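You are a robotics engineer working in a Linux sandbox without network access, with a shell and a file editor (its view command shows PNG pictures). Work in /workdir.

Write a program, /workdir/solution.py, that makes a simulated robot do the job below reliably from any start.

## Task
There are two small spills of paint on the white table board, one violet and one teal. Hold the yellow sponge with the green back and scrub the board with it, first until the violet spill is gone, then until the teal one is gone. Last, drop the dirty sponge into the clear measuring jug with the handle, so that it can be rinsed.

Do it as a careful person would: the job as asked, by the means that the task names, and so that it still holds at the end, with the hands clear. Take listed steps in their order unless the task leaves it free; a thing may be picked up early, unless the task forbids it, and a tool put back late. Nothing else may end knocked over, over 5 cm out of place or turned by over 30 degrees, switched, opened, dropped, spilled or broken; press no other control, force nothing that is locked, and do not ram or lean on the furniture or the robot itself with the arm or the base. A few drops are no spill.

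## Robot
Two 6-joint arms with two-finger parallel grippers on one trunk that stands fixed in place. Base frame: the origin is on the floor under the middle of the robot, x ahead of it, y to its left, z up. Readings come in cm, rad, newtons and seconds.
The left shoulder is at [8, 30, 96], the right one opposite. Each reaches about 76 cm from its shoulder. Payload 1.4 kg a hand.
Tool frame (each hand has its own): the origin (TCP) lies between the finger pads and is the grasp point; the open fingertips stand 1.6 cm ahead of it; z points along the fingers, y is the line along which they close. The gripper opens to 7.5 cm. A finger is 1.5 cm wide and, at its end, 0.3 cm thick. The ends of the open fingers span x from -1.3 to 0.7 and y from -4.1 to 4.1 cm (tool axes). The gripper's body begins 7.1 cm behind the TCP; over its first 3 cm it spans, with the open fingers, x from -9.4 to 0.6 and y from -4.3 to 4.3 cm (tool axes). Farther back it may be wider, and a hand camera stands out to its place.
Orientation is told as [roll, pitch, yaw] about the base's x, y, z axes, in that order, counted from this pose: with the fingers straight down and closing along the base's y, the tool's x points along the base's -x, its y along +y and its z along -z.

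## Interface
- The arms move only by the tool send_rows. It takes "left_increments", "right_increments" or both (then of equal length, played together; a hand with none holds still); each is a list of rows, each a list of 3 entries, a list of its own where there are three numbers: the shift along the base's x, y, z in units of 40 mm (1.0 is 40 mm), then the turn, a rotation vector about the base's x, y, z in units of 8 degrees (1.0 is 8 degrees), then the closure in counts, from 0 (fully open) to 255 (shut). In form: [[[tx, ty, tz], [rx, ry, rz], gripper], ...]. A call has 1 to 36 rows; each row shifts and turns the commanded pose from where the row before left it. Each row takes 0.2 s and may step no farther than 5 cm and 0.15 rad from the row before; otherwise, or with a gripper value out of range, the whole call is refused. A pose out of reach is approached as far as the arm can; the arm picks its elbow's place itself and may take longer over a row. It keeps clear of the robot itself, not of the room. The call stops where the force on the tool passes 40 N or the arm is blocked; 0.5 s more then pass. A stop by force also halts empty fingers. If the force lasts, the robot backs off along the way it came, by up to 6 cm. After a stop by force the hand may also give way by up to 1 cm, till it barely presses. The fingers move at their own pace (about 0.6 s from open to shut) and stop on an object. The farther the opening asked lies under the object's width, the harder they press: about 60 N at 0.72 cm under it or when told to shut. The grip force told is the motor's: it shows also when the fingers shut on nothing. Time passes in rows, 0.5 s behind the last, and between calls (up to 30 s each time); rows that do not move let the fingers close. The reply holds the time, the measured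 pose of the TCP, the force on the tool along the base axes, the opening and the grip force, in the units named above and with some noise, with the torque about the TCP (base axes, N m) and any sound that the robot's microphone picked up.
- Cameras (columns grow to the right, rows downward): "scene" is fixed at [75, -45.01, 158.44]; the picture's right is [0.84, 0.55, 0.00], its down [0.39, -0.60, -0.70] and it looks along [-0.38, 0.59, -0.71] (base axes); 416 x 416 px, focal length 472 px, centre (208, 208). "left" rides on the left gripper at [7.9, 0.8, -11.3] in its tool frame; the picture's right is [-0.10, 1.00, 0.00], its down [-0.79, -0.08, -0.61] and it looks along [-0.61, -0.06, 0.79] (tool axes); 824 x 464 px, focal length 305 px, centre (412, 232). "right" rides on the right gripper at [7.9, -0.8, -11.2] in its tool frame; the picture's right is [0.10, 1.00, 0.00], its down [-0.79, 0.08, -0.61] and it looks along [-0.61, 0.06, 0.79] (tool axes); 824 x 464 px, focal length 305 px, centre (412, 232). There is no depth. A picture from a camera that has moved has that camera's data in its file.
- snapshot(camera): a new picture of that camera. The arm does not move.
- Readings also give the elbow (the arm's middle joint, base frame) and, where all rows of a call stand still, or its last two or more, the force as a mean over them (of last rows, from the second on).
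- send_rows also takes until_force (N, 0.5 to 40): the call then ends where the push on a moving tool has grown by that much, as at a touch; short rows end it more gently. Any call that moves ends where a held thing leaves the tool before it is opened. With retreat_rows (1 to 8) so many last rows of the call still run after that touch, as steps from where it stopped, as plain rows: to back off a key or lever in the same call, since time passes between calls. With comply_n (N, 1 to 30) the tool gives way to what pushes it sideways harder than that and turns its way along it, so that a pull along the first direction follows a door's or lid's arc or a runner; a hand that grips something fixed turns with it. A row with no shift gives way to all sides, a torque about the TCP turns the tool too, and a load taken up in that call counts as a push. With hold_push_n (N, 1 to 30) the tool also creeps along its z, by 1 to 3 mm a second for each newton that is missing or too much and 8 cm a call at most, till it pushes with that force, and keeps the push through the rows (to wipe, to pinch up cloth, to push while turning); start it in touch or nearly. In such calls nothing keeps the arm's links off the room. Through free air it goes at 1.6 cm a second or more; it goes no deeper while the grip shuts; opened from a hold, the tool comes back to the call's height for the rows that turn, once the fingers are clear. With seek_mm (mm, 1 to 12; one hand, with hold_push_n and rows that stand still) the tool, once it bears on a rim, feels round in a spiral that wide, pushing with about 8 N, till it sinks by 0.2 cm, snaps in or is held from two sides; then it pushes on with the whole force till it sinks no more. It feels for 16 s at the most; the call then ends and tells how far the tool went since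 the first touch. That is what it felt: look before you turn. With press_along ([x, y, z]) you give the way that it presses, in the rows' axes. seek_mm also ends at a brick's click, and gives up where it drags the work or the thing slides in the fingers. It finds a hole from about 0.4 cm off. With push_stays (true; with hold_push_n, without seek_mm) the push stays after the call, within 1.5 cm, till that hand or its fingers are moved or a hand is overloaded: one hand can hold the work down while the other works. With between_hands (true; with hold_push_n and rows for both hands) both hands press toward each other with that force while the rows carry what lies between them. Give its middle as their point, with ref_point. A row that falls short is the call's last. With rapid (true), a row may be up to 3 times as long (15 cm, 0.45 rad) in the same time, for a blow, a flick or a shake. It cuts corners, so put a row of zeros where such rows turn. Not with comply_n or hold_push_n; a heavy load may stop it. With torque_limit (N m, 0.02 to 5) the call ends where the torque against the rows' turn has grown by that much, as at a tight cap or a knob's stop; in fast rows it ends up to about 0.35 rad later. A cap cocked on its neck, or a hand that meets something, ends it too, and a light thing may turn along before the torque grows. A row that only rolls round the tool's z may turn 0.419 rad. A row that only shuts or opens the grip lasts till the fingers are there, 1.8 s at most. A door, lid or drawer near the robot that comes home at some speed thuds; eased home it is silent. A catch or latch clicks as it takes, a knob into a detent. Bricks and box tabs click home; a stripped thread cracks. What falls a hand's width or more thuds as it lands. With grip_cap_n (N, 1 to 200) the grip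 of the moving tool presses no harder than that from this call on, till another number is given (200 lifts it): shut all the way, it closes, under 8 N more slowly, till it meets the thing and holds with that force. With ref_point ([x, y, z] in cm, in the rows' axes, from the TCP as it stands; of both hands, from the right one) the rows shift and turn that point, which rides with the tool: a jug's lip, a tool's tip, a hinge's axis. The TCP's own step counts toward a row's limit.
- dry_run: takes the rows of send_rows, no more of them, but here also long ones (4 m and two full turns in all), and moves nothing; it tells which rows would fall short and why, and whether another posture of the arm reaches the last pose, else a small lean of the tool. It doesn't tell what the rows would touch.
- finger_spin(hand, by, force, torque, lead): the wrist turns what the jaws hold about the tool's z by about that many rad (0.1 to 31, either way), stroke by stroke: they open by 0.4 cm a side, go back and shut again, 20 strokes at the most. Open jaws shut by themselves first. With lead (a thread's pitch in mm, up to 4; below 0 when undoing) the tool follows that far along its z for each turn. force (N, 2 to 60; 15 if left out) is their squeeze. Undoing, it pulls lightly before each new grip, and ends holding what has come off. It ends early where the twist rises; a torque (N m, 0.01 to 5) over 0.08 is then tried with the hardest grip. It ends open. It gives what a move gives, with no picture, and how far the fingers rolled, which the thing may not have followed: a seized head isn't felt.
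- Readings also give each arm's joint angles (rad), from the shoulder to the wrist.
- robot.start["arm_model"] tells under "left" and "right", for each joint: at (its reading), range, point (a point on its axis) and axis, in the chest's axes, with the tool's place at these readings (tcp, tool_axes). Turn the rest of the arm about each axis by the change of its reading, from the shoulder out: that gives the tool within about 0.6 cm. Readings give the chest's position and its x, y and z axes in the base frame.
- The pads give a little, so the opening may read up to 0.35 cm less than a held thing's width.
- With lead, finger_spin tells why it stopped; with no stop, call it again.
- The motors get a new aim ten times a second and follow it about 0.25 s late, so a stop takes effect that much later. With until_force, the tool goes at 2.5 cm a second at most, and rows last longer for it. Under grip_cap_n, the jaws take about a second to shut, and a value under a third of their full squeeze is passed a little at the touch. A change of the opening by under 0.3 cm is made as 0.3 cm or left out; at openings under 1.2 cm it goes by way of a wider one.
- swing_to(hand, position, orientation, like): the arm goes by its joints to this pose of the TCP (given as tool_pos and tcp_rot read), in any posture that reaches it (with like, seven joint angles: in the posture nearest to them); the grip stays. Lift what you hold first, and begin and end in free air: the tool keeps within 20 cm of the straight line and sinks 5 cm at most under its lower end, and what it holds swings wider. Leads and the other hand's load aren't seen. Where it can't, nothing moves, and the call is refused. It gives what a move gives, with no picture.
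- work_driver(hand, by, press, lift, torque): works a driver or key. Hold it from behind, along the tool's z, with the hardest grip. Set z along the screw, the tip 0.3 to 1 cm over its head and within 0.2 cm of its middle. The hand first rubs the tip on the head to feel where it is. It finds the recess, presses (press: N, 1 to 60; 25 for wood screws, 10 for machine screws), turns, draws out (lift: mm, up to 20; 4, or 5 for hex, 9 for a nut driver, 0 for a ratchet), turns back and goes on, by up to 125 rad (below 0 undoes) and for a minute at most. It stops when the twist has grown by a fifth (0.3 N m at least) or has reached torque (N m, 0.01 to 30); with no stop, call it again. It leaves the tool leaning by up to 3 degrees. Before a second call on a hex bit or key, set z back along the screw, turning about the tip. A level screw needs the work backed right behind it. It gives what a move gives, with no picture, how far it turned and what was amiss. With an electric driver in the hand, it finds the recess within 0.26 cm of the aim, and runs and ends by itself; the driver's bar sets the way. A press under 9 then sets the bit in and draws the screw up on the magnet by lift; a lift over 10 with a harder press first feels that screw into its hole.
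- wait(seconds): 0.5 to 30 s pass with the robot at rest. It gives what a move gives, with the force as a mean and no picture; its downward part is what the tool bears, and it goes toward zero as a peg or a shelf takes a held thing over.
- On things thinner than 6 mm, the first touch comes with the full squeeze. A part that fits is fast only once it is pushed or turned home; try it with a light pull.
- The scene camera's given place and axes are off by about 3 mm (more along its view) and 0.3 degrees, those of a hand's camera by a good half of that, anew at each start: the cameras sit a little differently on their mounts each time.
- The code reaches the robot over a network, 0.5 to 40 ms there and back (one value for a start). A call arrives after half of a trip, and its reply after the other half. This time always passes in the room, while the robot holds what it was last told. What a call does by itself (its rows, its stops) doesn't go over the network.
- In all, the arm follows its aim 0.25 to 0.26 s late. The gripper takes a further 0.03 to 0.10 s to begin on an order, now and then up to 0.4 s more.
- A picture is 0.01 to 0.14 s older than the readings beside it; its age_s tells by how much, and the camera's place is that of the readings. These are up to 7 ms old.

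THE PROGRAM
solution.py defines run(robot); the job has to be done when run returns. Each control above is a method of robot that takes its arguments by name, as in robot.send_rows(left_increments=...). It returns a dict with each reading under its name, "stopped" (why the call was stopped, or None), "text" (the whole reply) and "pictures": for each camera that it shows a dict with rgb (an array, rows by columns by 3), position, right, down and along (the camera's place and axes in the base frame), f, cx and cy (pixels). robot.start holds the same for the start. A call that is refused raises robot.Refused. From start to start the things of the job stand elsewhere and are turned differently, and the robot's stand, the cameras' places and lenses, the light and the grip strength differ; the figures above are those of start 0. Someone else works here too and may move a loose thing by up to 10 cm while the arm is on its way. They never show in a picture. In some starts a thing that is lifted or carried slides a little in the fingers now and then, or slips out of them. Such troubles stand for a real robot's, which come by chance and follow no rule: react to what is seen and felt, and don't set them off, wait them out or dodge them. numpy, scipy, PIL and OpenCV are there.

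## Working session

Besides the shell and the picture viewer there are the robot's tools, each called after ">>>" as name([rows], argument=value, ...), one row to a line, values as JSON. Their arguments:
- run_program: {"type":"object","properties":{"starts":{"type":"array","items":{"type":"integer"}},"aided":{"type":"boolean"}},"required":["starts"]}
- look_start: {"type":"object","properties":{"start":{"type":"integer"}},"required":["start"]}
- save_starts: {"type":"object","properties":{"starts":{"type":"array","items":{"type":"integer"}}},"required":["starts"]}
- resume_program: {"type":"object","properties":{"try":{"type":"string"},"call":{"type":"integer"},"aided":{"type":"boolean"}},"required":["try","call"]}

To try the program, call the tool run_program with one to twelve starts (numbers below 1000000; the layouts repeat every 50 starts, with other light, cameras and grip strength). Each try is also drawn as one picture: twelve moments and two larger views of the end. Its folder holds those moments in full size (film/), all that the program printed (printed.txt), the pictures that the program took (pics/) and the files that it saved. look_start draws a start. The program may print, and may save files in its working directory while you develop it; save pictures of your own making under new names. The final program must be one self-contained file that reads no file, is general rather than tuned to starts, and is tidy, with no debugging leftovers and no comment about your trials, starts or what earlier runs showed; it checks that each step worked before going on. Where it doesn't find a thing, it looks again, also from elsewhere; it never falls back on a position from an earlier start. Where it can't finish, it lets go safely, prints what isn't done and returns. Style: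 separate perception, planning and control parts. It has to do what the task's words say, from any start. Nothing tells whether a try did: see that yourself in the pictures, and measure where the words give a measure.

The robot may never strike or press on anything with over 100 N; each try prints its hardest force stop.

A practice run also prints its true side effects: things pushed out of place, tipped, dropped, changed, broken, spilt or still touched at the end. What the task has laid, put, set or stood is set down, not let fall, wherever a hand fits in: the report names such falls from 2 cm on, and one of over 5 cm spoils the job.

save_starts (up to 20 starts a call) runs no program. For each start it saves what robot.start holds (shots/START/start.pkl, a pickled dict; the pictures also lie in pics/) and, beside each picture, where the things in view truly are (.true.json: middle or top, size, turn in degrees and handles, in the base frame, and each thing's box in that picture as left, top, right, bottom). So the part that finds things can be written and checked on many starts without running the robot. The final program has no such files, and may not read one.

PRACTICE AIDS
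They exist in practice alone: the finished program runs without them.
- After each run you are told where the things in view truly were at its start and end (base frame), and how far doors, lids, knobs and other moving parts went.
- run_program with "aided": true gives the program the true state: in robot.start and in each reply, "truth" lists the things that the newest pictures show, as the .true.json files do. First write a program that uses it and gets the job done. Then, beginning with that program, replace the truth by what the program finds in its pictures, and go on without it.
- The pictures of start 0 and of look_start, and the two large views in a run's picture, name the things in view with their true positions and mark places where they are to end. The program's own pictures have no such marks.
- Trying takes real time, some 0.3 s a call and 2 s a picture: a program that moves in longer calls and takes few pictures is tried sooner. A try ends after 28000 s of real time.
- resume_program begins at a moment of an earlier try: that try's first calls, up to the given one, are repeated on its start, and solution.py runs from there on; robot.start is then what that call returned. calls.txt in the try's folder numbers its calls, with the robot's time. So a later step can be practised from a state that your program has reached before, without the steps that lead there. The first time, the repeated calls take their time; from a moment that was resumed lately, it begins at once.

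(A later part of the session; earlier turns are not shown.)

View /workdir/tmp/m_a.png

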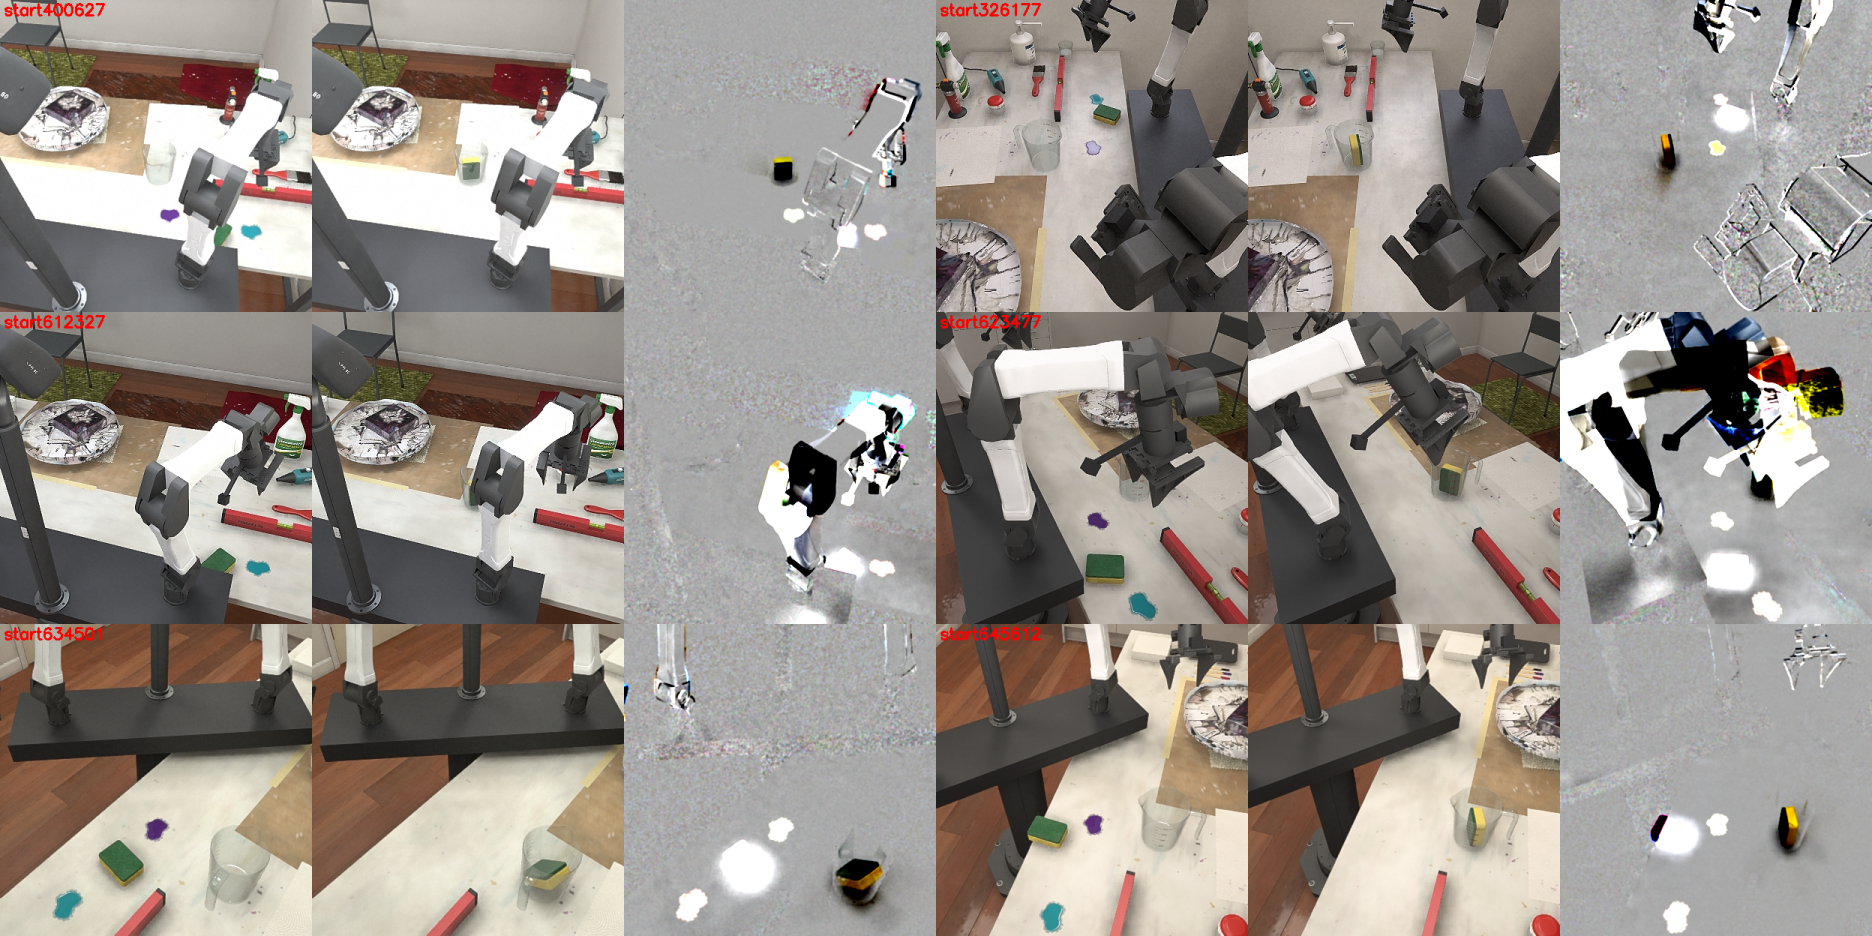

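View /workdir/tmp/m_b.png

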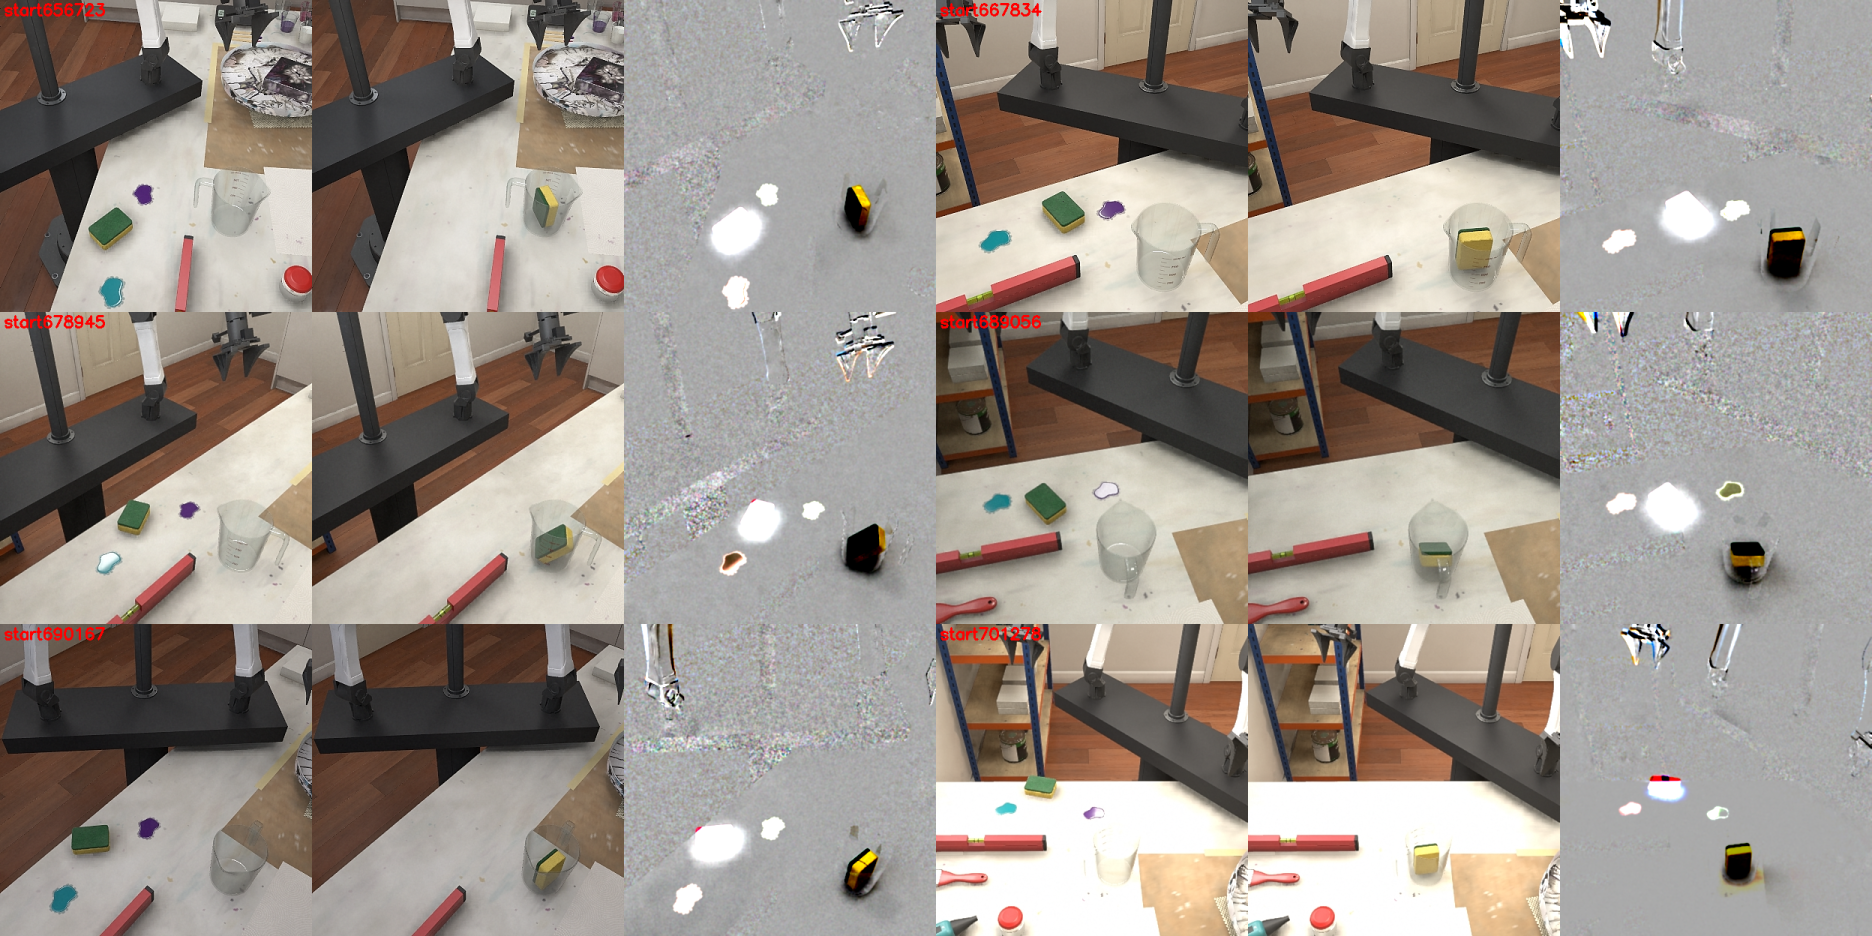

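```bash
cd /workdir && cat chk2.py && python3 chk2.py 044_start612327 044_start701278 044_start400627 044_start656723
```

```text
# chk2.py run... : the last hand-camera pictures (right, left) of each run
import sys
from devlib import *
rows=[]
for run in sys.argv[1:]:
    f=picfiles(run); L=lambda p: cv2.imread(p+'.png')
    row=np.hstack([L([p for p in f if p.endswith(c)][-1]) for c in ('right','left')])
    cv2.putText(row,run[4:],(5,20),0,0.7,(0,0,255),2); rows.append(row)
cv2.imwrite('tmp/m2.png',np.vstack(rows))
```

View /workdir/tmp/m2.png

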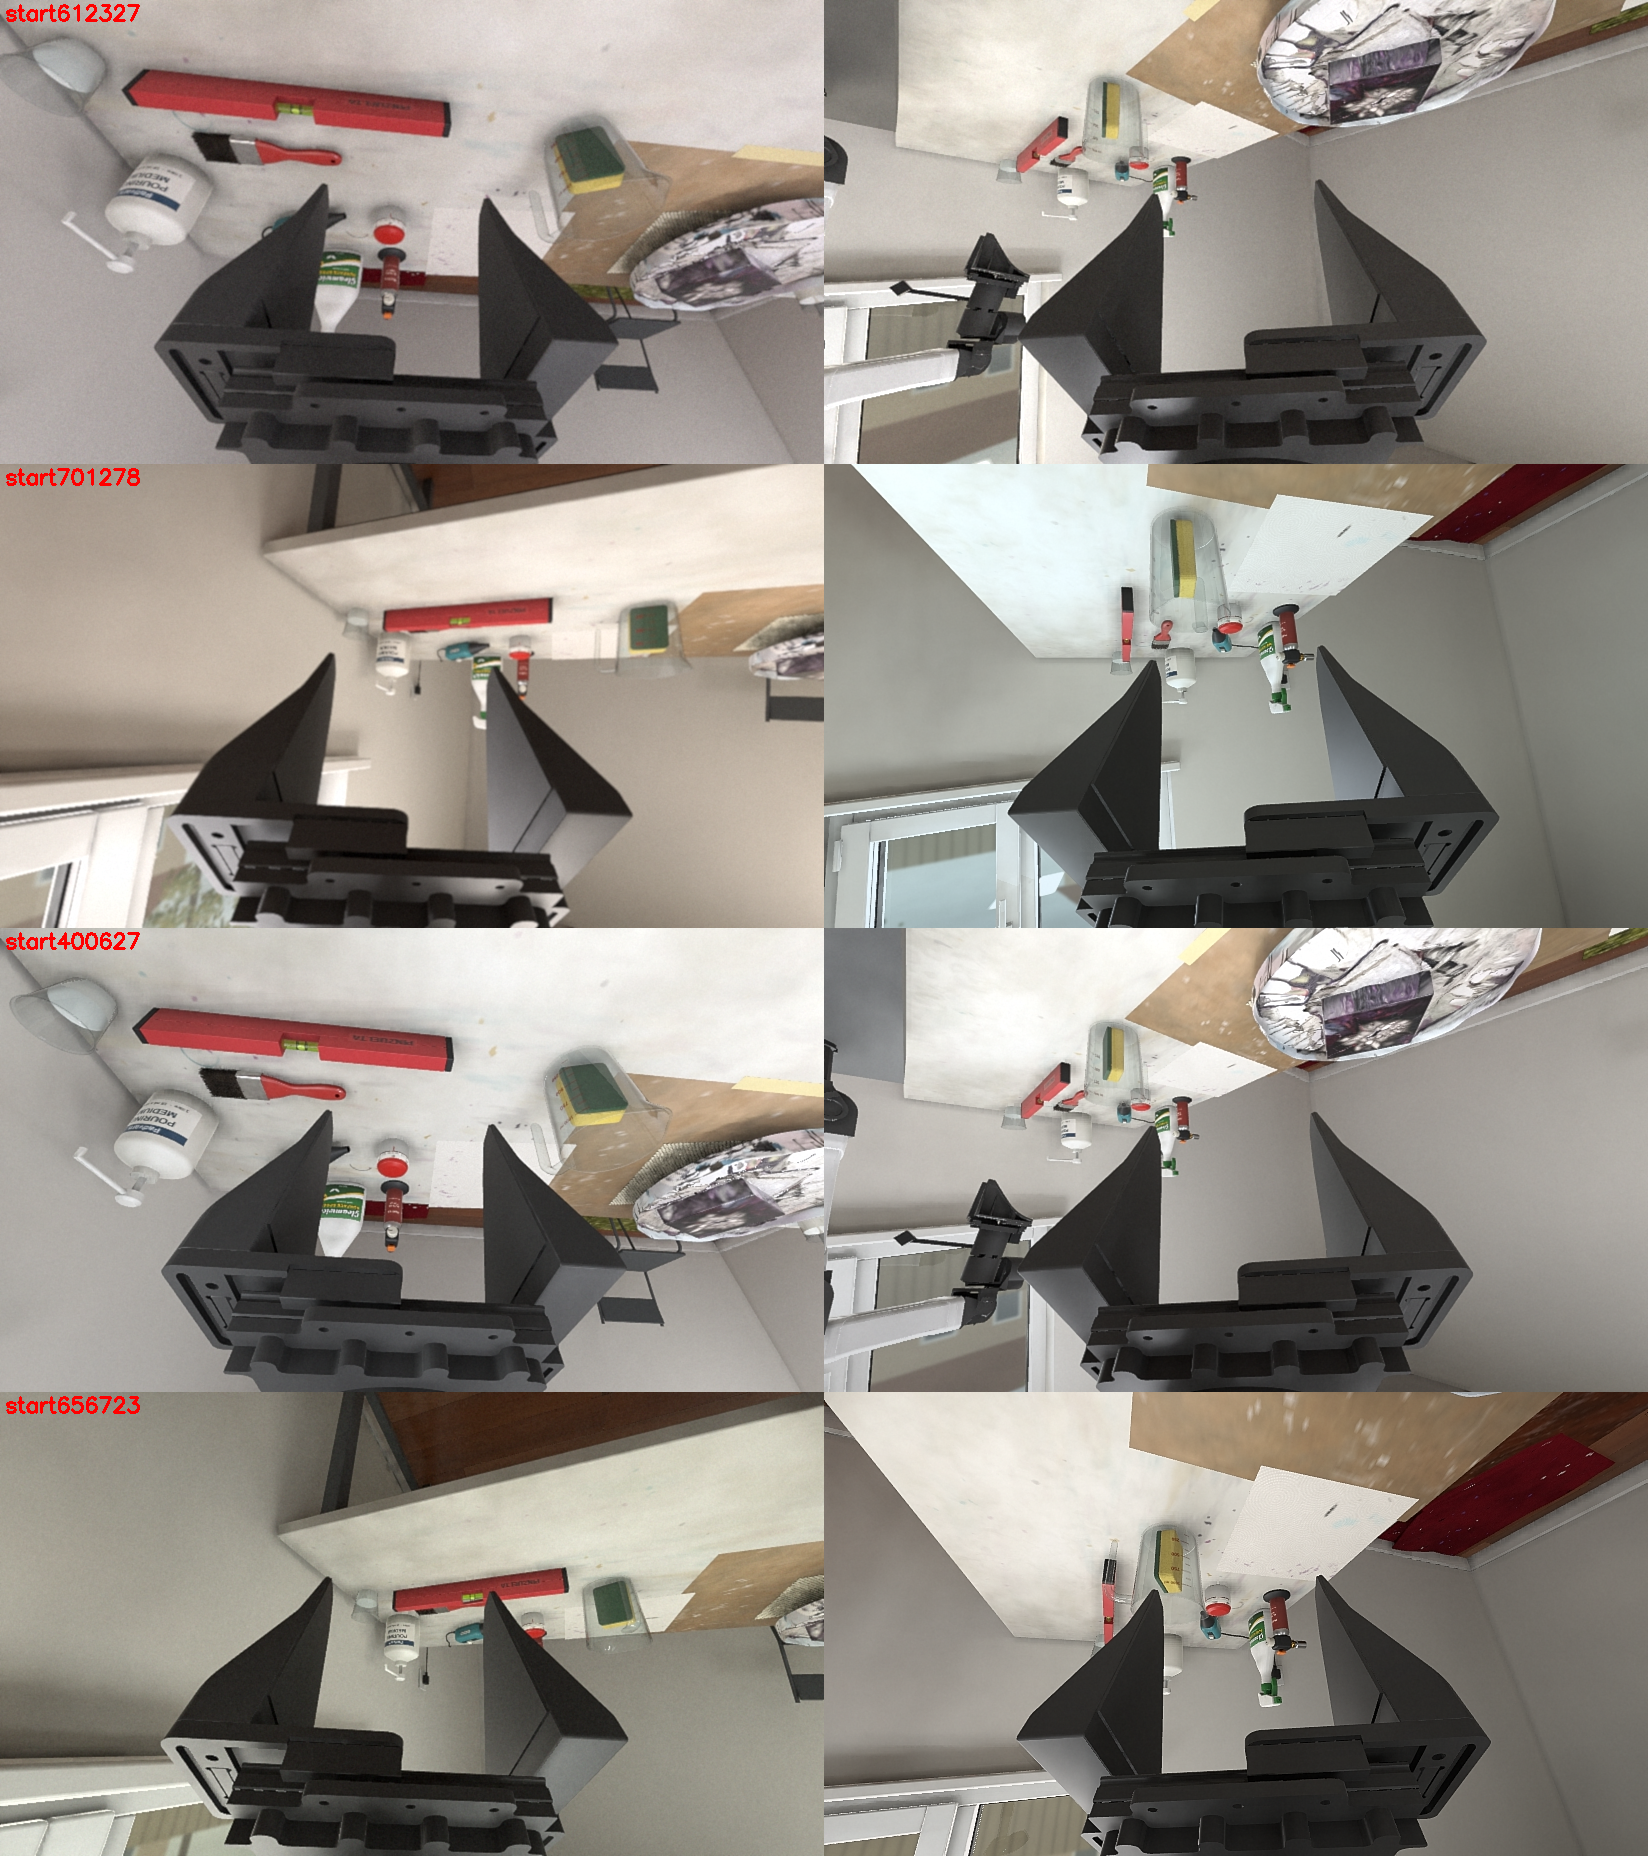

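```bash
cd /workdir && ls runs/044_start656723; cut -c1-170 runs/044_start656723/calls.txt | sed -n '45,135p'
```

```text
calls.txt
film
film.png
pics
printed.txt
solution.py
45 58.4 s send_rows
46 58.4 s snapshot
47 61.8 s send_rows
48 61.8 s snapshot
49 61.9 s snapshot
50 61.9 s snapshot
51 64.5 s send_rows
52 64.5 s snapshot
53 64.6 s snapshot
54 64.6 s snapshot
55 66.4 s send_rows
56 67.9 s send_rows
57 68.6 s send_rows
58 69.3 s send_rows
59 70.0 s send_rows
60 70.8 s send_rows
61 71.5 s send_rows
62 72.2 s send_rows
63 76.5 s send_rows
64 80.9 s send_rows
65 85.2 s send_rows
66 89.5 s send_rows
67 93.8 s send_rows
68 98.2 s send_rows
69 102.5 s send_rows
70 106.8 s send_rows
71 111.1 s send_rows
72 113.0 s send_rows
73 115.6 s send_rows
74 116.5 s send_rows
75 116.5 s snapshot
76 116.6 s snapshot
77 116.6 s snapshot
78 118.7 s send_rows
79 119.6 s send_rows
80 119.6 s snapshot
81 119.6 s snapshot
82 119.7 s snapshot
83 122.6 s send_rows
84 122.6 s snapshot
85 122.7 s snapshot
86 122.7 s snapshot
87 124.4 s send_rows
88 125.9 s send_rows
89 126.7 s send_rows
90 127.4 s send_rows
91 128.1 s send_rows
92 128.8 s send_rows
93 129.5 s send_rows
94 130.2 s send_rows
95 131.0 s send_rows
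96 135.3 s send_rows
97 139.6 s send_rows
98 143.9 s send_rows
99 148.3 s send_rows
100 152.6 s send_rows
101 156.9 s send_rows
102 161.2 s send_rows
103 165.6 s send_rows
104 169.9 s send_rows
105 171.8 s send_rows
106 174.7 s send_rows
107 175.8 s send_rows
108 176.7 s send_rows
109 176.7 s snapshot
110 176.8 s snapshot
111 176.8 s snapshot
112 181.5 s send_rows
113 181.5 s snapshot
114 190.4 s send_rows
115 191.9 s send_rows
116 193.4 s send_rows
117 194.2 s send_rows
118 194.9 s send_rows
119 195.6 s send_rows
120 196.4 s send_rows
121 197.2 s send_rows
122 197.9 s send_rows
123 200.0 s send_rows
124 201.9 s send_rows
125 206.5 s send_rows
126 206.5 s snapshot
127 206.5 s snapshot
128 206.5 s snapshot
129 213.4 s send_rows
130 213.4 s snapshot
131 213.4 s snapshot
132 214.6 s send_rows
133 214.6 s snapshot
134 215.9 s send_rows
135 215.9 s snapshot
```

View /workdir/runs/044_start656723/film.png

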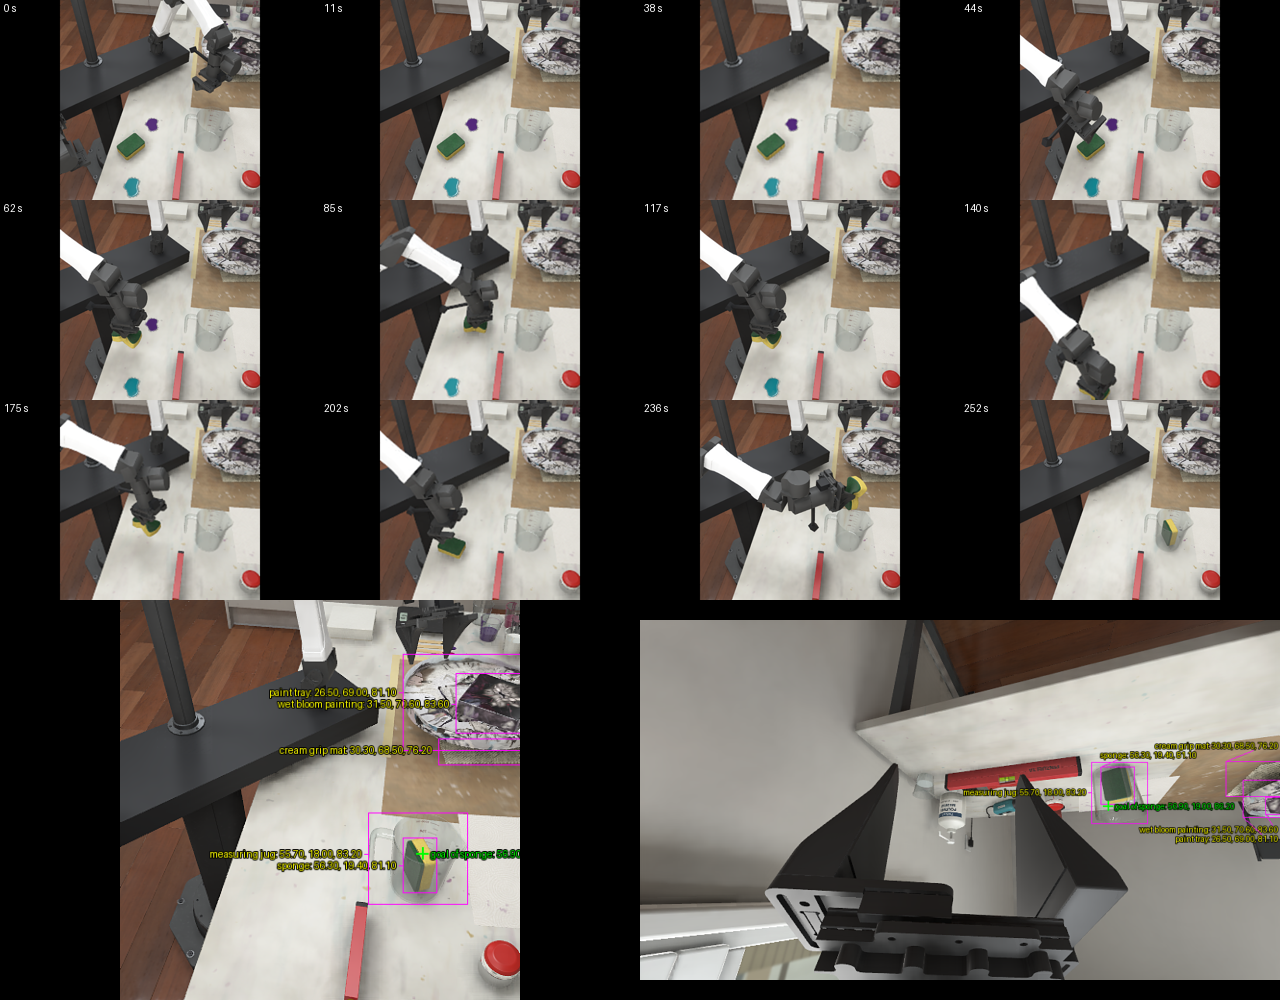

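>>> run_program(starts=[712383,723491,734502,745613,756724,767835,778946,789057,790168,801279,812380,823499])

```text
start 712383: the program ran to its end; ended at 262 s after 162 calls; force stops 0; side effects: none; picture: runs/045_start712383/film.png
truly, at the start (base frame, cm): sponge middle [43.8, -8.2, 77.6]; measuring jug middle [47.8, 19.0, 83.2], turned -169.0 degrees; paper towel middle [68.8, 41.1, 76.0], its own corners [[49.1, 39.6, 76.1], [70.3, 21.4, 76.0], [88.4, 42.7, 76.0], [67.2, 60.8, 76.1]], 100% lying open; spirit level middle [70.4, -8.8, 78.6], turned -45.0 degrees; cream grip mat middle [30.3, 68.5, 76.2], turned -35.0 degrees; dial middle [78.5, 17.7, 80.8], turned to 0.0 degrees (shut 0.0, open 355.0); timer middle [78.5, 17.7, 77.7], turned -45.0 degrees
truly, at the end (base frame, cm): sponge middle [49.2, 19.9, 81.1]; measuring jug middle [47.8, 19.0, 83.2], turned -169.0 degrees; wet bloom painting middle [31.5, 70.6, 83.6], turned -70.0 degrees; paint tray middle [26.5, 69.0, 81.1], turned to 0.0 degrees (shut 0.0, open 360.0); cream grip mat middle [30.3, 68.5, 76.2], turned -35.0 degrees
truly, parts that move: dial turns from 0 (shut) to 355 (open) degrees: 0 at the start, 0 to 0 on the way, 0 at the end; paint tray turns from 0 (shut) to 360 (open) degrees: 0 at the start, 0 to 0 on the way, 0 at the end; medium pump slides from 0 (shut) to 13 (open) mm: -0 at the start, -0 to -0 on the way, -0 at the end; gas knob of the torch turns from 0 (shut) to 90 (open) degrees: 0 at the start, 0 to 0 on the way, 0 at the end; igniter of the torch slides from 0 (shut) to 4 (open) mm: -0 at the start, -0 to -0 on the way, -0 at the end
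Both spills are gone and the sponge is in the jug.

start 723491: the program ran to its end; ended at 204 s after 137 calls; force stops 0; side effects: none; picture: runs/045_start723491/film.png
truly, at the start (base frame, cm): sponge middle [50.5, -10.7, 77.6]; measuring jug middle [60.8, 16.1, 83.2], turned -46.0 degrees; paper towel middle [72.3, 37.6, 76.0], its own corners [[52.6, 36.0, 76.1], [73.9, 17.9, 76.0], [92.0, 39.1, 76.0], [70.8, 57.2, 76.1]], 100% lying open; paint tray middle [30.0, 65.5, 81.1], turned to 0.0 degrees (shut 0.0, open 360.0); cream grip mat middle [33.8, 65.0, 76.2], turned -35.0 degrees; wet bloom painting middle [35.0, 67.0, 83.6], turned -70.0 degrees; spirit level middle [73.9, -12.4, 78.6], turned -45.0 degrees
truly, at the end (base frame, cm): sponge middle [59.5, 17.3, 81.1]; measuring jug middle [60.8, 16.1, 83.2], turned -46.0 degrees; wet bloom painting middle [35.0, 67.0, 83.6], turned -70.0 degrees; paint tray middle [30.0, 65.5, 81.1], turned to 0.0 degrees (shut 0.0, open 360.0); cream grip mat middle [33.8, 65.0, 76.2], turned -35.0 degrees
truly, parts that move: paint tray turns from 0 (shut) to 360 (open) degrees: 0 at the start, 0 to 0 on the way, 0 at the end; dial turns from 0 (shut) to 355 (open) degrees: 0 at the start, 0 to 0 on the way, 0 at the end; medium pump slides from 0 (shut) to 13 (open) mm: -0 at the start, -0 to -0 on the way, -0 at the end; gas knob of the torch turns from 0 (shut) to 90 (open) degrees: 0 at the start, 0 to 0 on the way, 0 at the end; igniter of the torch slides from 0 (shut) to 4 (open) mm: -0 at the start, -0 to -0 on the way, -0 at the end; spray cleaner trigger turns from 0 (shut) to 20 (open) degrees: -0 at the start, -0 to -0 on the way, -0 at the end
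Both spills are gone and the sponge is in the jug.

start 734502: the program ran to its end; ended at 204 s after 132 calls; force stops 0; side effects: none; picture: runs/045_start734502/film.png
truly, at the start (base frame, cm): sponge middle [41.6, -5.7, 77.6]; measuring jug middle [51.4, 15.7, 83.2], turned 127.0 degrees; paper towel middle [68.8, 41.1, 76.0], its own corners [[49.1, 39.6, 76.1], [70.3, 21.4, 76.0], [88.4, 42.7, 76.0], [67.2, 60.8, 76.1]], 100% lying open; spirit level middle [70.4, -8.8, 78.6], turned -45.0 degrees; dial middle [78.5, 17.7, 80.8], turned to 0.0 degrees (shut 0.0, open 355.0); cream grip mat middle [30.3, 68.5, 76.2], turned -35.0 degrees; paint tray middle [26.5, 69.0, 81.1], turned to 0.0 degrees (shut 0.0, open 360.0); timer middle [78.5, 17.7, 77.7], turned -45.0 degrees
truly, at the end (base frame, cm): sponge middle [52.4, 14.8, 81.1]; measuring jug middle [51.4, 15.7, 83.2], turned 127.0 degrees; paint tray middle [26.5, 69.0, 81.1], turned to 0.0 degrees (shut 0.0, open 360.0); cream grip mat middle [30.3, 68.5, 76.2], turned -35.0 degrees
truly, parts that move: dial turns from 0 (shut) to 355 (open) degrees: 0 at the start, 0 to 0 on the way, 0 at the end; paint tray turns from 0 (shut) to 360 (open) degrees: 0 at the start, 0 to 0 on the way, 0 at the end; medium pump slides from 0 (shut) to 13 (open) mm: -0 at the start, -0 to -0 on the way, -0 at the end; gas knob of the torch turns from 0 (shut) to 90 (open) degrees: 0 at the start, 0 to 0 on the way, 0 at the end; igniter of the torch slides from 0 (shut) to 4 (open) mm: -0 at the start, -0 to -0 on the way, -0 at the end
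Both spills are gone and the sponge is in the jug.

start 745613: the program ran to its end; ended at 207 s after 134 calls; force stops 0; side effects: none; picture: runs/045_start745613/film.png
truly, at the start (base frame, cm): sponge middle [45.6, -8.6, 77.6]; measuring jug middle [50.3, 20.4, 83.2], turned -136.0 degrees; paper towel middle [68.8, 41.1, 76.0], its own corners [[49.1, 39.6, 76.1], [70.3, 21.4, 76.0], [88.4, 42.7, 76.0], [67.2, 60.8, 76.1]], 100% lying open; spirit level middle [70.4, -8.8, 78.6], turned -45.0 degrees; cream grip mat middle [30.3, 68.5, 76.2], turned -35.0 degrees; paint tray middle [26.5, 69.0, 81.1], turned to 0.0 degrees (shut 0.0, open 360.0); dial middle [78.5, 17.7, 80.8], turned to 0.0 degrees (shut 0.0, open 355.0); timer middle [78.5, 17.7, 77.7], turned -45.0 degrees
truly, at the end (base frame, cm): sponge middle [51.1, 21.8, 81.0]; measuring jug middle [50.3, 20.4, 83.2], turned -136.0 degrees; paint tray middle [26.5, 69.0, 81.1], turned to 0.0 degrees (shut 0.0, open 360.0); cream grip mat middle [30.3, 68.5, 76.2], turned -35.0 degrees
truly, parts that move: paint tray turns from 0 (shut) to 360 (open) degrees: 0 at the start, 0 to 0 on the way, 0 at the end; dial turns from 0 (shut) to 355 (open) degrees: 0 at the start, 0 to 0 on the way, 0 at the end; medium pump slides from 0 (shut) to 13 (open) mm: -0 at the start, -0 to -0 on the way, -0 at the end; gas knob of the torch turns from 0 (shut) to 90 (open) degrees: 0 at the start, 0 to 0 on the way, 0 at the end; igniter of the torch slides from 0 (shut) to 4 (open) mm: -0 at the start, -0 to -0 on the way, -0 at the end; spray cleaner trigger turns from 0 (shut) to 20 (open) degrees: -0 at the start, -0 to -0 on the way, -0 at the end
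Both spills are gone and the sponge is in the jug.

start 756724: the program ran to its end; ended at 208 s after 136 calls; force stops 0; side effects: none; picture: runs/045_start756724/film.png
truly, at the start (base frame, cm): sponge middle [59.0, -5.8, 77.6]; measuring jug middle [59.7, 21.4, 83.2], turned 163.0 degrees; paint tray middle [37.1, 65.5, 81.1], turned to 0.0 degrees (shut 0.0, open 360.0); cream grip mat middle [40.9, 65.0, 76.2], turned -35.0 degrees; wet bloom painting middle [42.1, 67.0, 83.6], turned -70.0 degrees; paper towel middle [79.4, 37.6, 76.0], its own corners [[59.7, 36.0, 76.1], [80.9, 17.9, 76.0], [99.0, 39.1, 76.0], [77.8, 57.2, 76.1]], 100% lying open
truly, at the end (base frame, cm): sponge middle [59.8, 19.8, 81.1]; measuring jug middle [59.7, 21.4, 83.2], turned 163.0 degrees; paint tray middle [37.1, 65.5, 81.1], turned to 0.0 degrees (shut 0.0, open 360.0); wet bloom painting middle [42.1, 67.0, 83.6], turned -70.0 degrees; turntable middle [37.0, 65.1, 77.9], turned -45.0 degrees; cream grip mat middle [40.9, 65.0, 76.2], turned -35.0 degrees
truly, parts that move: paint tray turns from 0 (shut) to 360 (open) degrees: 0 at the start, 0 to 0 on the way, 0 at the end; dial turns from 0 (shut) to 355 (open) degrees: 0 at the start, 0 to 0 on the way, 0 at the end; medium pump slides from 0 (shut) to 13 (open) mm: -0 at the start, -0 to -0 on the way, -0 at the end; gas knob of the torch turns from 0 (shut) to 90 (open) degrees: 0 at the start, 0 to 0 on the way, 0 at the end; igniter of the torch slides from 0 (shut) to 4 (open) mm: -0 at the start, -0 to -0 on the way, -0 at the end
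Both spills are gone and the sponge is in the jug.

start 767835: the program ran to its end; ended at 205 s after 130 calls; force stops 0; side effects: none; picture: runs/045_start767835/film.png
truly, at the start (base frame, cm): sponge middle [30.1, 5.0, 77.6]; measuring jug middle [60.2, 15.3, 83.2], turned -91.0 degrees; spirit level middle [53.5, -21.0, 78.6], turned -90.0 degrees; cup of varnish middle [52.0, -48.0, 79.6], turned -90.0 degrees; flat brush middle [64.0, -28.0, 76.8], turned -90.0 degrees; jug of pouring medium middle [72.0, -46.0, 83.3], turned -90.0 degrees; blower switch middle [82.0, -26.9, 81.4], slid to 0.0 (shut 0.0, open 1.4); paint blower middle [80.5, -24.1, 78.5], turned -62.0 degrees; dial middle [78.0, -8.0, 80.8], turned to 0.0 degrees (shut 0.0, open 355.0)
truly, at the end (base frame, cm): sponge middle [60.4, 17.1, 80.9]; measuring jug middle [60.2, 15.4, 83.2], turned -91.0 degrees; cup of varnish middle [52.0, -48.0, 79.6], turned -90.0 degrees; spirit level middle [53.5, -21.0, 78.6], turned -90.0 degrees; medium pump middle [70.1, -46.0, 93.9], slid to -0.0 (shut 0.0, open 1.3)
truly, parts that move: blower switch slides from 0 (shut) to 14 (open) mm: 0 at the start, 0 to 0 on the way, 0 at the end; dial turns from 0 (shut) to 355 (open) degrees: 0 at the start, 0 to 0 on the way, 0 at the end; medium pump slides from 0 (shut) to 13 (open) mm: -0 at the start, -0 to -0 on the way, -0 at the end; gas knob of the torch turns from 0 (shut) to 90 (open) degrees: 0 at the start, 0 to 0 on the way, 0 at the end
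Both spills are gone and the sponge is in the jug.

start 778946: the program ran to its end; ended at 204 s after 133 calls; force stops 0; side effects: none; picture: runs/045_start778946/film.png
truly, at the start (base frame, cm): sponge middle [47.2, -10.6, 77.6]; measuring jug middle [58.3, 22.7, 83.2], turned -57.0 degrees; paper towel middle [75.8, 41.1, 76.0], its own corners [[56.2, 39.6, 76.1], [77.4, 21.4, 76.0], [95.5, 42.7, 76.0], [74.3, 60.8, 76.1]], 100% lying open; paint tray middle [33.6, 69.0, 81.1], turned to 0.0 degrees (shut 0.0, open 360.0); cream grip mat middle [37.3, 68.5, 76.2], turned -35.0 degrees; wet bloom painting middle [38.5, 70.6, 83.6], turned -70.0 degrees; spirit level middle [77.4, -8.8, 78.6], turned -45.0 degrees
truly, at the end (base frame, cm): sponge middle [57.7, 24.2, 80.9]; measuring jug middle [58.3, 22.7, 83.2], turned -57.0 degrees; paint tray middle [33.6, 69.0, 81.1], turned to 0.0 degrees (shut 0.0, open 360.0); wet bloom painting middle [38.5, 70.6, 83.6], turned -70.0 degrees; turntable middle [33.4, 68.7, 77.9], turned -45.0 degrees; cream grip mat middle [37.3, 68.5, 76.2], turned -35.0 degrees
truly, parts that move: paint tray turns from 0 (shut) to 360 (open) degrees: 0 at the start, 0 to 0 on the way, 0 at the end; dial turns from 0 (shut) to 355 (open) degrees: 0 at the start, 0 to 0 on the way, 0 at the end; medium pump slides from 0 (shut) to 13 (open) mm: -0 at the start, -0 to -0 on the way, -0 at the end; gas knob of the torch turns from 0 (shut) to 90 (open) degrees: 0 at the start, 0 to 0 on the way, 0 at the end; igniter of the torch slides from 0 (shut) to 4 (open) mm: -0 at the start, -0 to -0 on the way, -0 at the end
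Both spills are gone and the sponge is in the jug.

start 789057: the program ran to its end; ended at 202 s after 127 calls; force stops 0; side effects: none; picture: runs/045_start789057/film.png
truly, at the start (base frame, cm): sponge middle [49.7, -16.2, 77.6]; measuring jug middle [57.5, 14.7, 83.2], turned 38.0 degrees; paper towel middle [75.8, 41.1, 76.0], its own corners [[56.2, 39.6, 76.1], [77.4, 21.4, 76.0], [95.5, 42.7, 76.0], [74.3, 60.8, 76.1]], 100% lying open; paint tray middle [33.6, 69.0, 81.1], turned to 0.0 degrees (shut 0.0, open 360.0); cream grip mat middle [37.3, 68.5, 76.2], turned -35.0 degrees; spirit level middle [77.4, -8.8, 78.6], turned -45.0 degrees
truly, at the end (base frame, cm): sponge middle [55.4, 12.9, 81.1]; measuring jug middle [57.5, 14.7, 83.2], turned 38.0 degrees; paint tray middle [33.6, 69.0, 81.1], turned to 0.0 degrees (shut 0.0, open 360.0); wet bloom painting middle [38.5, 70.6, 83.6], turned -70.0 degrees; cream grip mat middle [37.3, 68.5, 76.2], turned -35.0 degrees
truly, parts that move: paint tray turns from 0 (shut) to 360 (open) degrees: 0 at the start, 0 to 0 on the way, 0 at the end; dial turns from 0 (shut) to 355 (open) degrees: 0 at the start, 0 to 0 on the way, 0 at the end; medium pump slides from 0 (shut) to 13 (open) mm: -0 at the start, -0 to -0 on the way, -0 at the end; gas knob of the torch turns from 0 (shut) to 90 (open) degrees: 0 at the start, 0 to 0 on the way, 0 at the end; igniter of the torch slides from 0 (shut) to 4 (open) mm: -0 at the start, -0 to -0 on the way, -0 at the end
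Both spills are gone and the sponge is in the jug.

start 790168: the program ran to its end; ended at 202 s after 136 calls; force stops 0; side effects: none; picture: runs/045_start790168/film.png
truly, at the start (base frame, cm): sponge middle [54.1, 0.9, 77.6]; measuring jug middle [58.8, 20.0, 83.2], turned 57.0 degrees; paper towel middle [75.8, 41.1, 76.0], its own corners [[56.2, 39.6, 76.1], [77.4, 21.4, 76.0], [95.5, 42.7, 76.0], [74.3, 60.8, 76.1]], 100% lying open; paint tray middle [33.6, 69.0, 81.1], turned to 0.0 degrees (shut 0.0, open 360.0); cream grip mat middle [37.3, 68.5, 76.2], turned -35.0 degrees; spirit level middle [77.4, -8.8, 78.6], turned -45.0 degrees
truly, at the end (base frame, cm): sponge middle [57.3, 17.8, 81.2]; measuring jug middle [58.8, 20.0, 83.2], turned 57.0 degrees; paint tray middle [33.6, 69.0, 81.1], turned to 0.0 degrees (shut 0.0, open 360.0); wet bloom painting middle [38.5, 70.6, 83.6], turned -70.0 degrees; turntable middle [33.4, 68.7, 77.9], turned -45.0 degrees; cream grip mat middle [37.3, 68.5, 76.2], turned -35.0 degrees
truly, parts that move: paint tray turns from 0 (shut) to 360 (open) degrees: 0 at the start, 0 to 0 on the way, 0 at the end; dial turns from 0 (shut) to 355 (open) degrees: 0 at the start, 0 to 0 on the way, 0 at the end; medium pump slides from 0 (shut) to 13 (open) mm: -0 at the start, -0 to -0 on the way, -0 at the end; gas knob of the torch turns from 0 (shut) to 90 (open) degrees: 0 at the start, 0 to 0 on the way, 0 at the end; igniter of the torch slides from 0 (shut) to 4 (open) mm: -0 at the start, -0 to -0 on the way, -0 at the end
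Both spills are gone and the sponge is in the jug.

start 801279: the program ran to its end; ended at 204 s after 130 calls; force stops 0; side effects: none; picture: runs/045_start801279/film.png
truly, at the start (base frame, cm): sponge middle [49.4, -10.7, 77.6]; measuring jug middle [46.2, 15.4, 83.2], turned 144.0 degrees; paper towel middle [72.3, 37.6, 76.0], its own corners [[52.6, 36.0, 76.1], [73.9, 17.9, 76.0], [92.0, 39.1, 76.0], [70.8, 57.2, 76.1]], 100% lying open; paint tray middle [30.0, 65.5, 81.1], turned to 0.0 degrees (shut 0.0, open 360.0); cream grip mat middle [33.8, 65.0, 76.2], turned -35.0 degrees; spirit level middle [73.9, -12.4, 78.6], turned -45.0 degrees
truly, at the end (base frame, cm): sponge middle [46.4, 14.2, 81.1]; measuring jug middle [46.2, 15.4, 83.2], turned 144.0 degrees; wet bloom painting middle [35.0, 67.0, 83.6], turned -70.0 degrees; paint tray middle [30.0, 65.5, 81.1], turned to 0.0 degrees (shut 0.0, open 360.0); turntable middle [29.9, 65.1, 77.9], turned -45.0 degrees; cream grip mat middle [33.8, 65.0, 76.2], turned -35.0 degrees
truly, parts that move: paint tray turns from 0 (shut) to 360 (open) degrees: 0 at the start, 0 to 0 on the way, 0 at the end; dial turns from 0 (shut) to 355 (open) degrees: 0 at the start, 0 to 0 on the way, 0 at the end; medium pump slides from 0 (shut) to 13 (open) mm: -0 at the start, -0 to -0 on the way, -0 at the end; gas knob of the torch turns from 0 (shut) to 90 (open) degrees: 0 at the start, 0 to 0 on the way, 0 at the end
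Both spills are gone and the sponge is in the jug.

start 812380: the program ran to its end; ended at 201 s after 133 calls; force stops 0; side effects: none; picture: runs/045_start812380/film.png
truly, at the start (base frame, cm): sponge middle [44.9, -11.5, 77.6]; measuring jug middle [49.7, 15.3, 83.2], turned -58.0 degrees; paper towel middle [72.3, 37.6, 76.0], its own corners [[52.6, 36.0, 76.1], [73.9, 17.9, 76.0], [92.0, 39.1, 76.0], [70.8, 57.2, 76.1]], 100% lying open; paint tray middle [30.0, 65.5, 81.1], turned to 0.0 degrees (shut 0.0, open 360.0); cream grip mat middle [33.8, 65.0, 76.2], turned -35.0 degrees; spirit level middle [73.9, -12.4, 78.6], turned -45.0 degrees
truly, at the end (base frame, cm): sponge middle [49.4, 17.4, 81.1]; measuring jug middle [49.7, 15.3, 83.2], turned -58.0 degrees; wet bloom painting middle [35.0, 67.0, 83.6], turned -70.0 degrees; paint tray middle [30.0, 65.5, 81.1], turned to 0.0 degrees (shut 0.0, open 360.0); turntable middle [29.9, 65.1, 77.9], turned -45.0 degrees; cream grip mat middle [33.8, 65.0, 76.2], turned -35.0 degrees
truly, parts that move: paint tray turns from 0 (shut) to 360 (open) degrees: 0 at the start, 0 to 0 on the way, 0 at the end; dial turns from 0 (shut) to 355 (open) degrees: 0 at the start, 0 to 0 on the way, 0 at the end; gas knob of the torch turns from 0 (shut) to 90 (open) degrees: 0 at the start, 0 to 0 on the way, 0 at the end
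Both spills are gone and the sponge is in the jug.

start 823499: the program ran to its end; ended at 208 s after 132 calls; force stops 0; side effects: none; picture: runs/045_start823499/film.png
truly, at the start (base frame, cm): sponge middle [43.0, -5.5, 77.6]; measuring jug middle [53.6, 22.2, 83.2], turned 42.0 degrees; paper towel middle [68.8, 41.1, 76.0], its own corners [[49.1, 39.6, 76.1], [70.3, 21.4, 76.0], [88.4, 42.7, 76.0], [67.2, 60.8, 76.1]], 100% lying open; spirit level middle [70.4, -8.8, 78.6], turned -45.0 degrees; dial middle [78.5, 17.7, 80.8], turned to 0.0 degrees (shut 0.0, open 355.0); cream grip mat middle [30.3, 68.5, 76.2], turned -35.0 degrees; wet bloom painting middle [31.5, 70.6, 83.6], turned -70.0 degrees; paint tray middle [26.5, 69.0, 81.1], turned to 0.0 degrees (shut 0.0, open 360.0); timer middle [78.5, 17.7, 77.7], turned -45.0 degrees
truly, at the end (base frame, cm): sponge middle [52.6, 21.5, 80.9]; measuring jug middle [53.6, 22.2, 83.2], turned 42.0 degrees; wet bloom painting middle [31.5, 70.6, 83.6], turned -70.0 degrees; paint tray middle [26.5, 69.0, 81.1], turned to 0.0 degrees (shut 0.0, open 360.0); cream grip mat middle [30.3, 68.5, 76.2], turned -35.0 degrees
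truly, parts that move: dial turns from 0 (shut) to 355 (open) degrees: 0 at the start, 0 to 0 on the way, 0 at the end; paint tray turns from 0 (shut) to 360 (open) degrees: 0 at the start, 0 to 0 on the way, 0 at the end; medium pump slides from 0 (shut) to 13 (open) mm: -0 at the start, -0 to -0 on the way, -0 at the end; gas knob of the torch turns from 0 (shut) to 90 (open) degrees: 0 at the start, 0 to 0 on the way, 0 at the end; igniter of the torch slides from 0 (shut) to 4 (open) mm: -0 at the start, -0 to -0 on the way, -0 at the end; spray cleaner trigger turns from 0 (shut) to 20 (open) degrees: -0 at the start, -0 to -0 on the way, -0 at the end
Both spills are gone and the sponge is in the jug.
```

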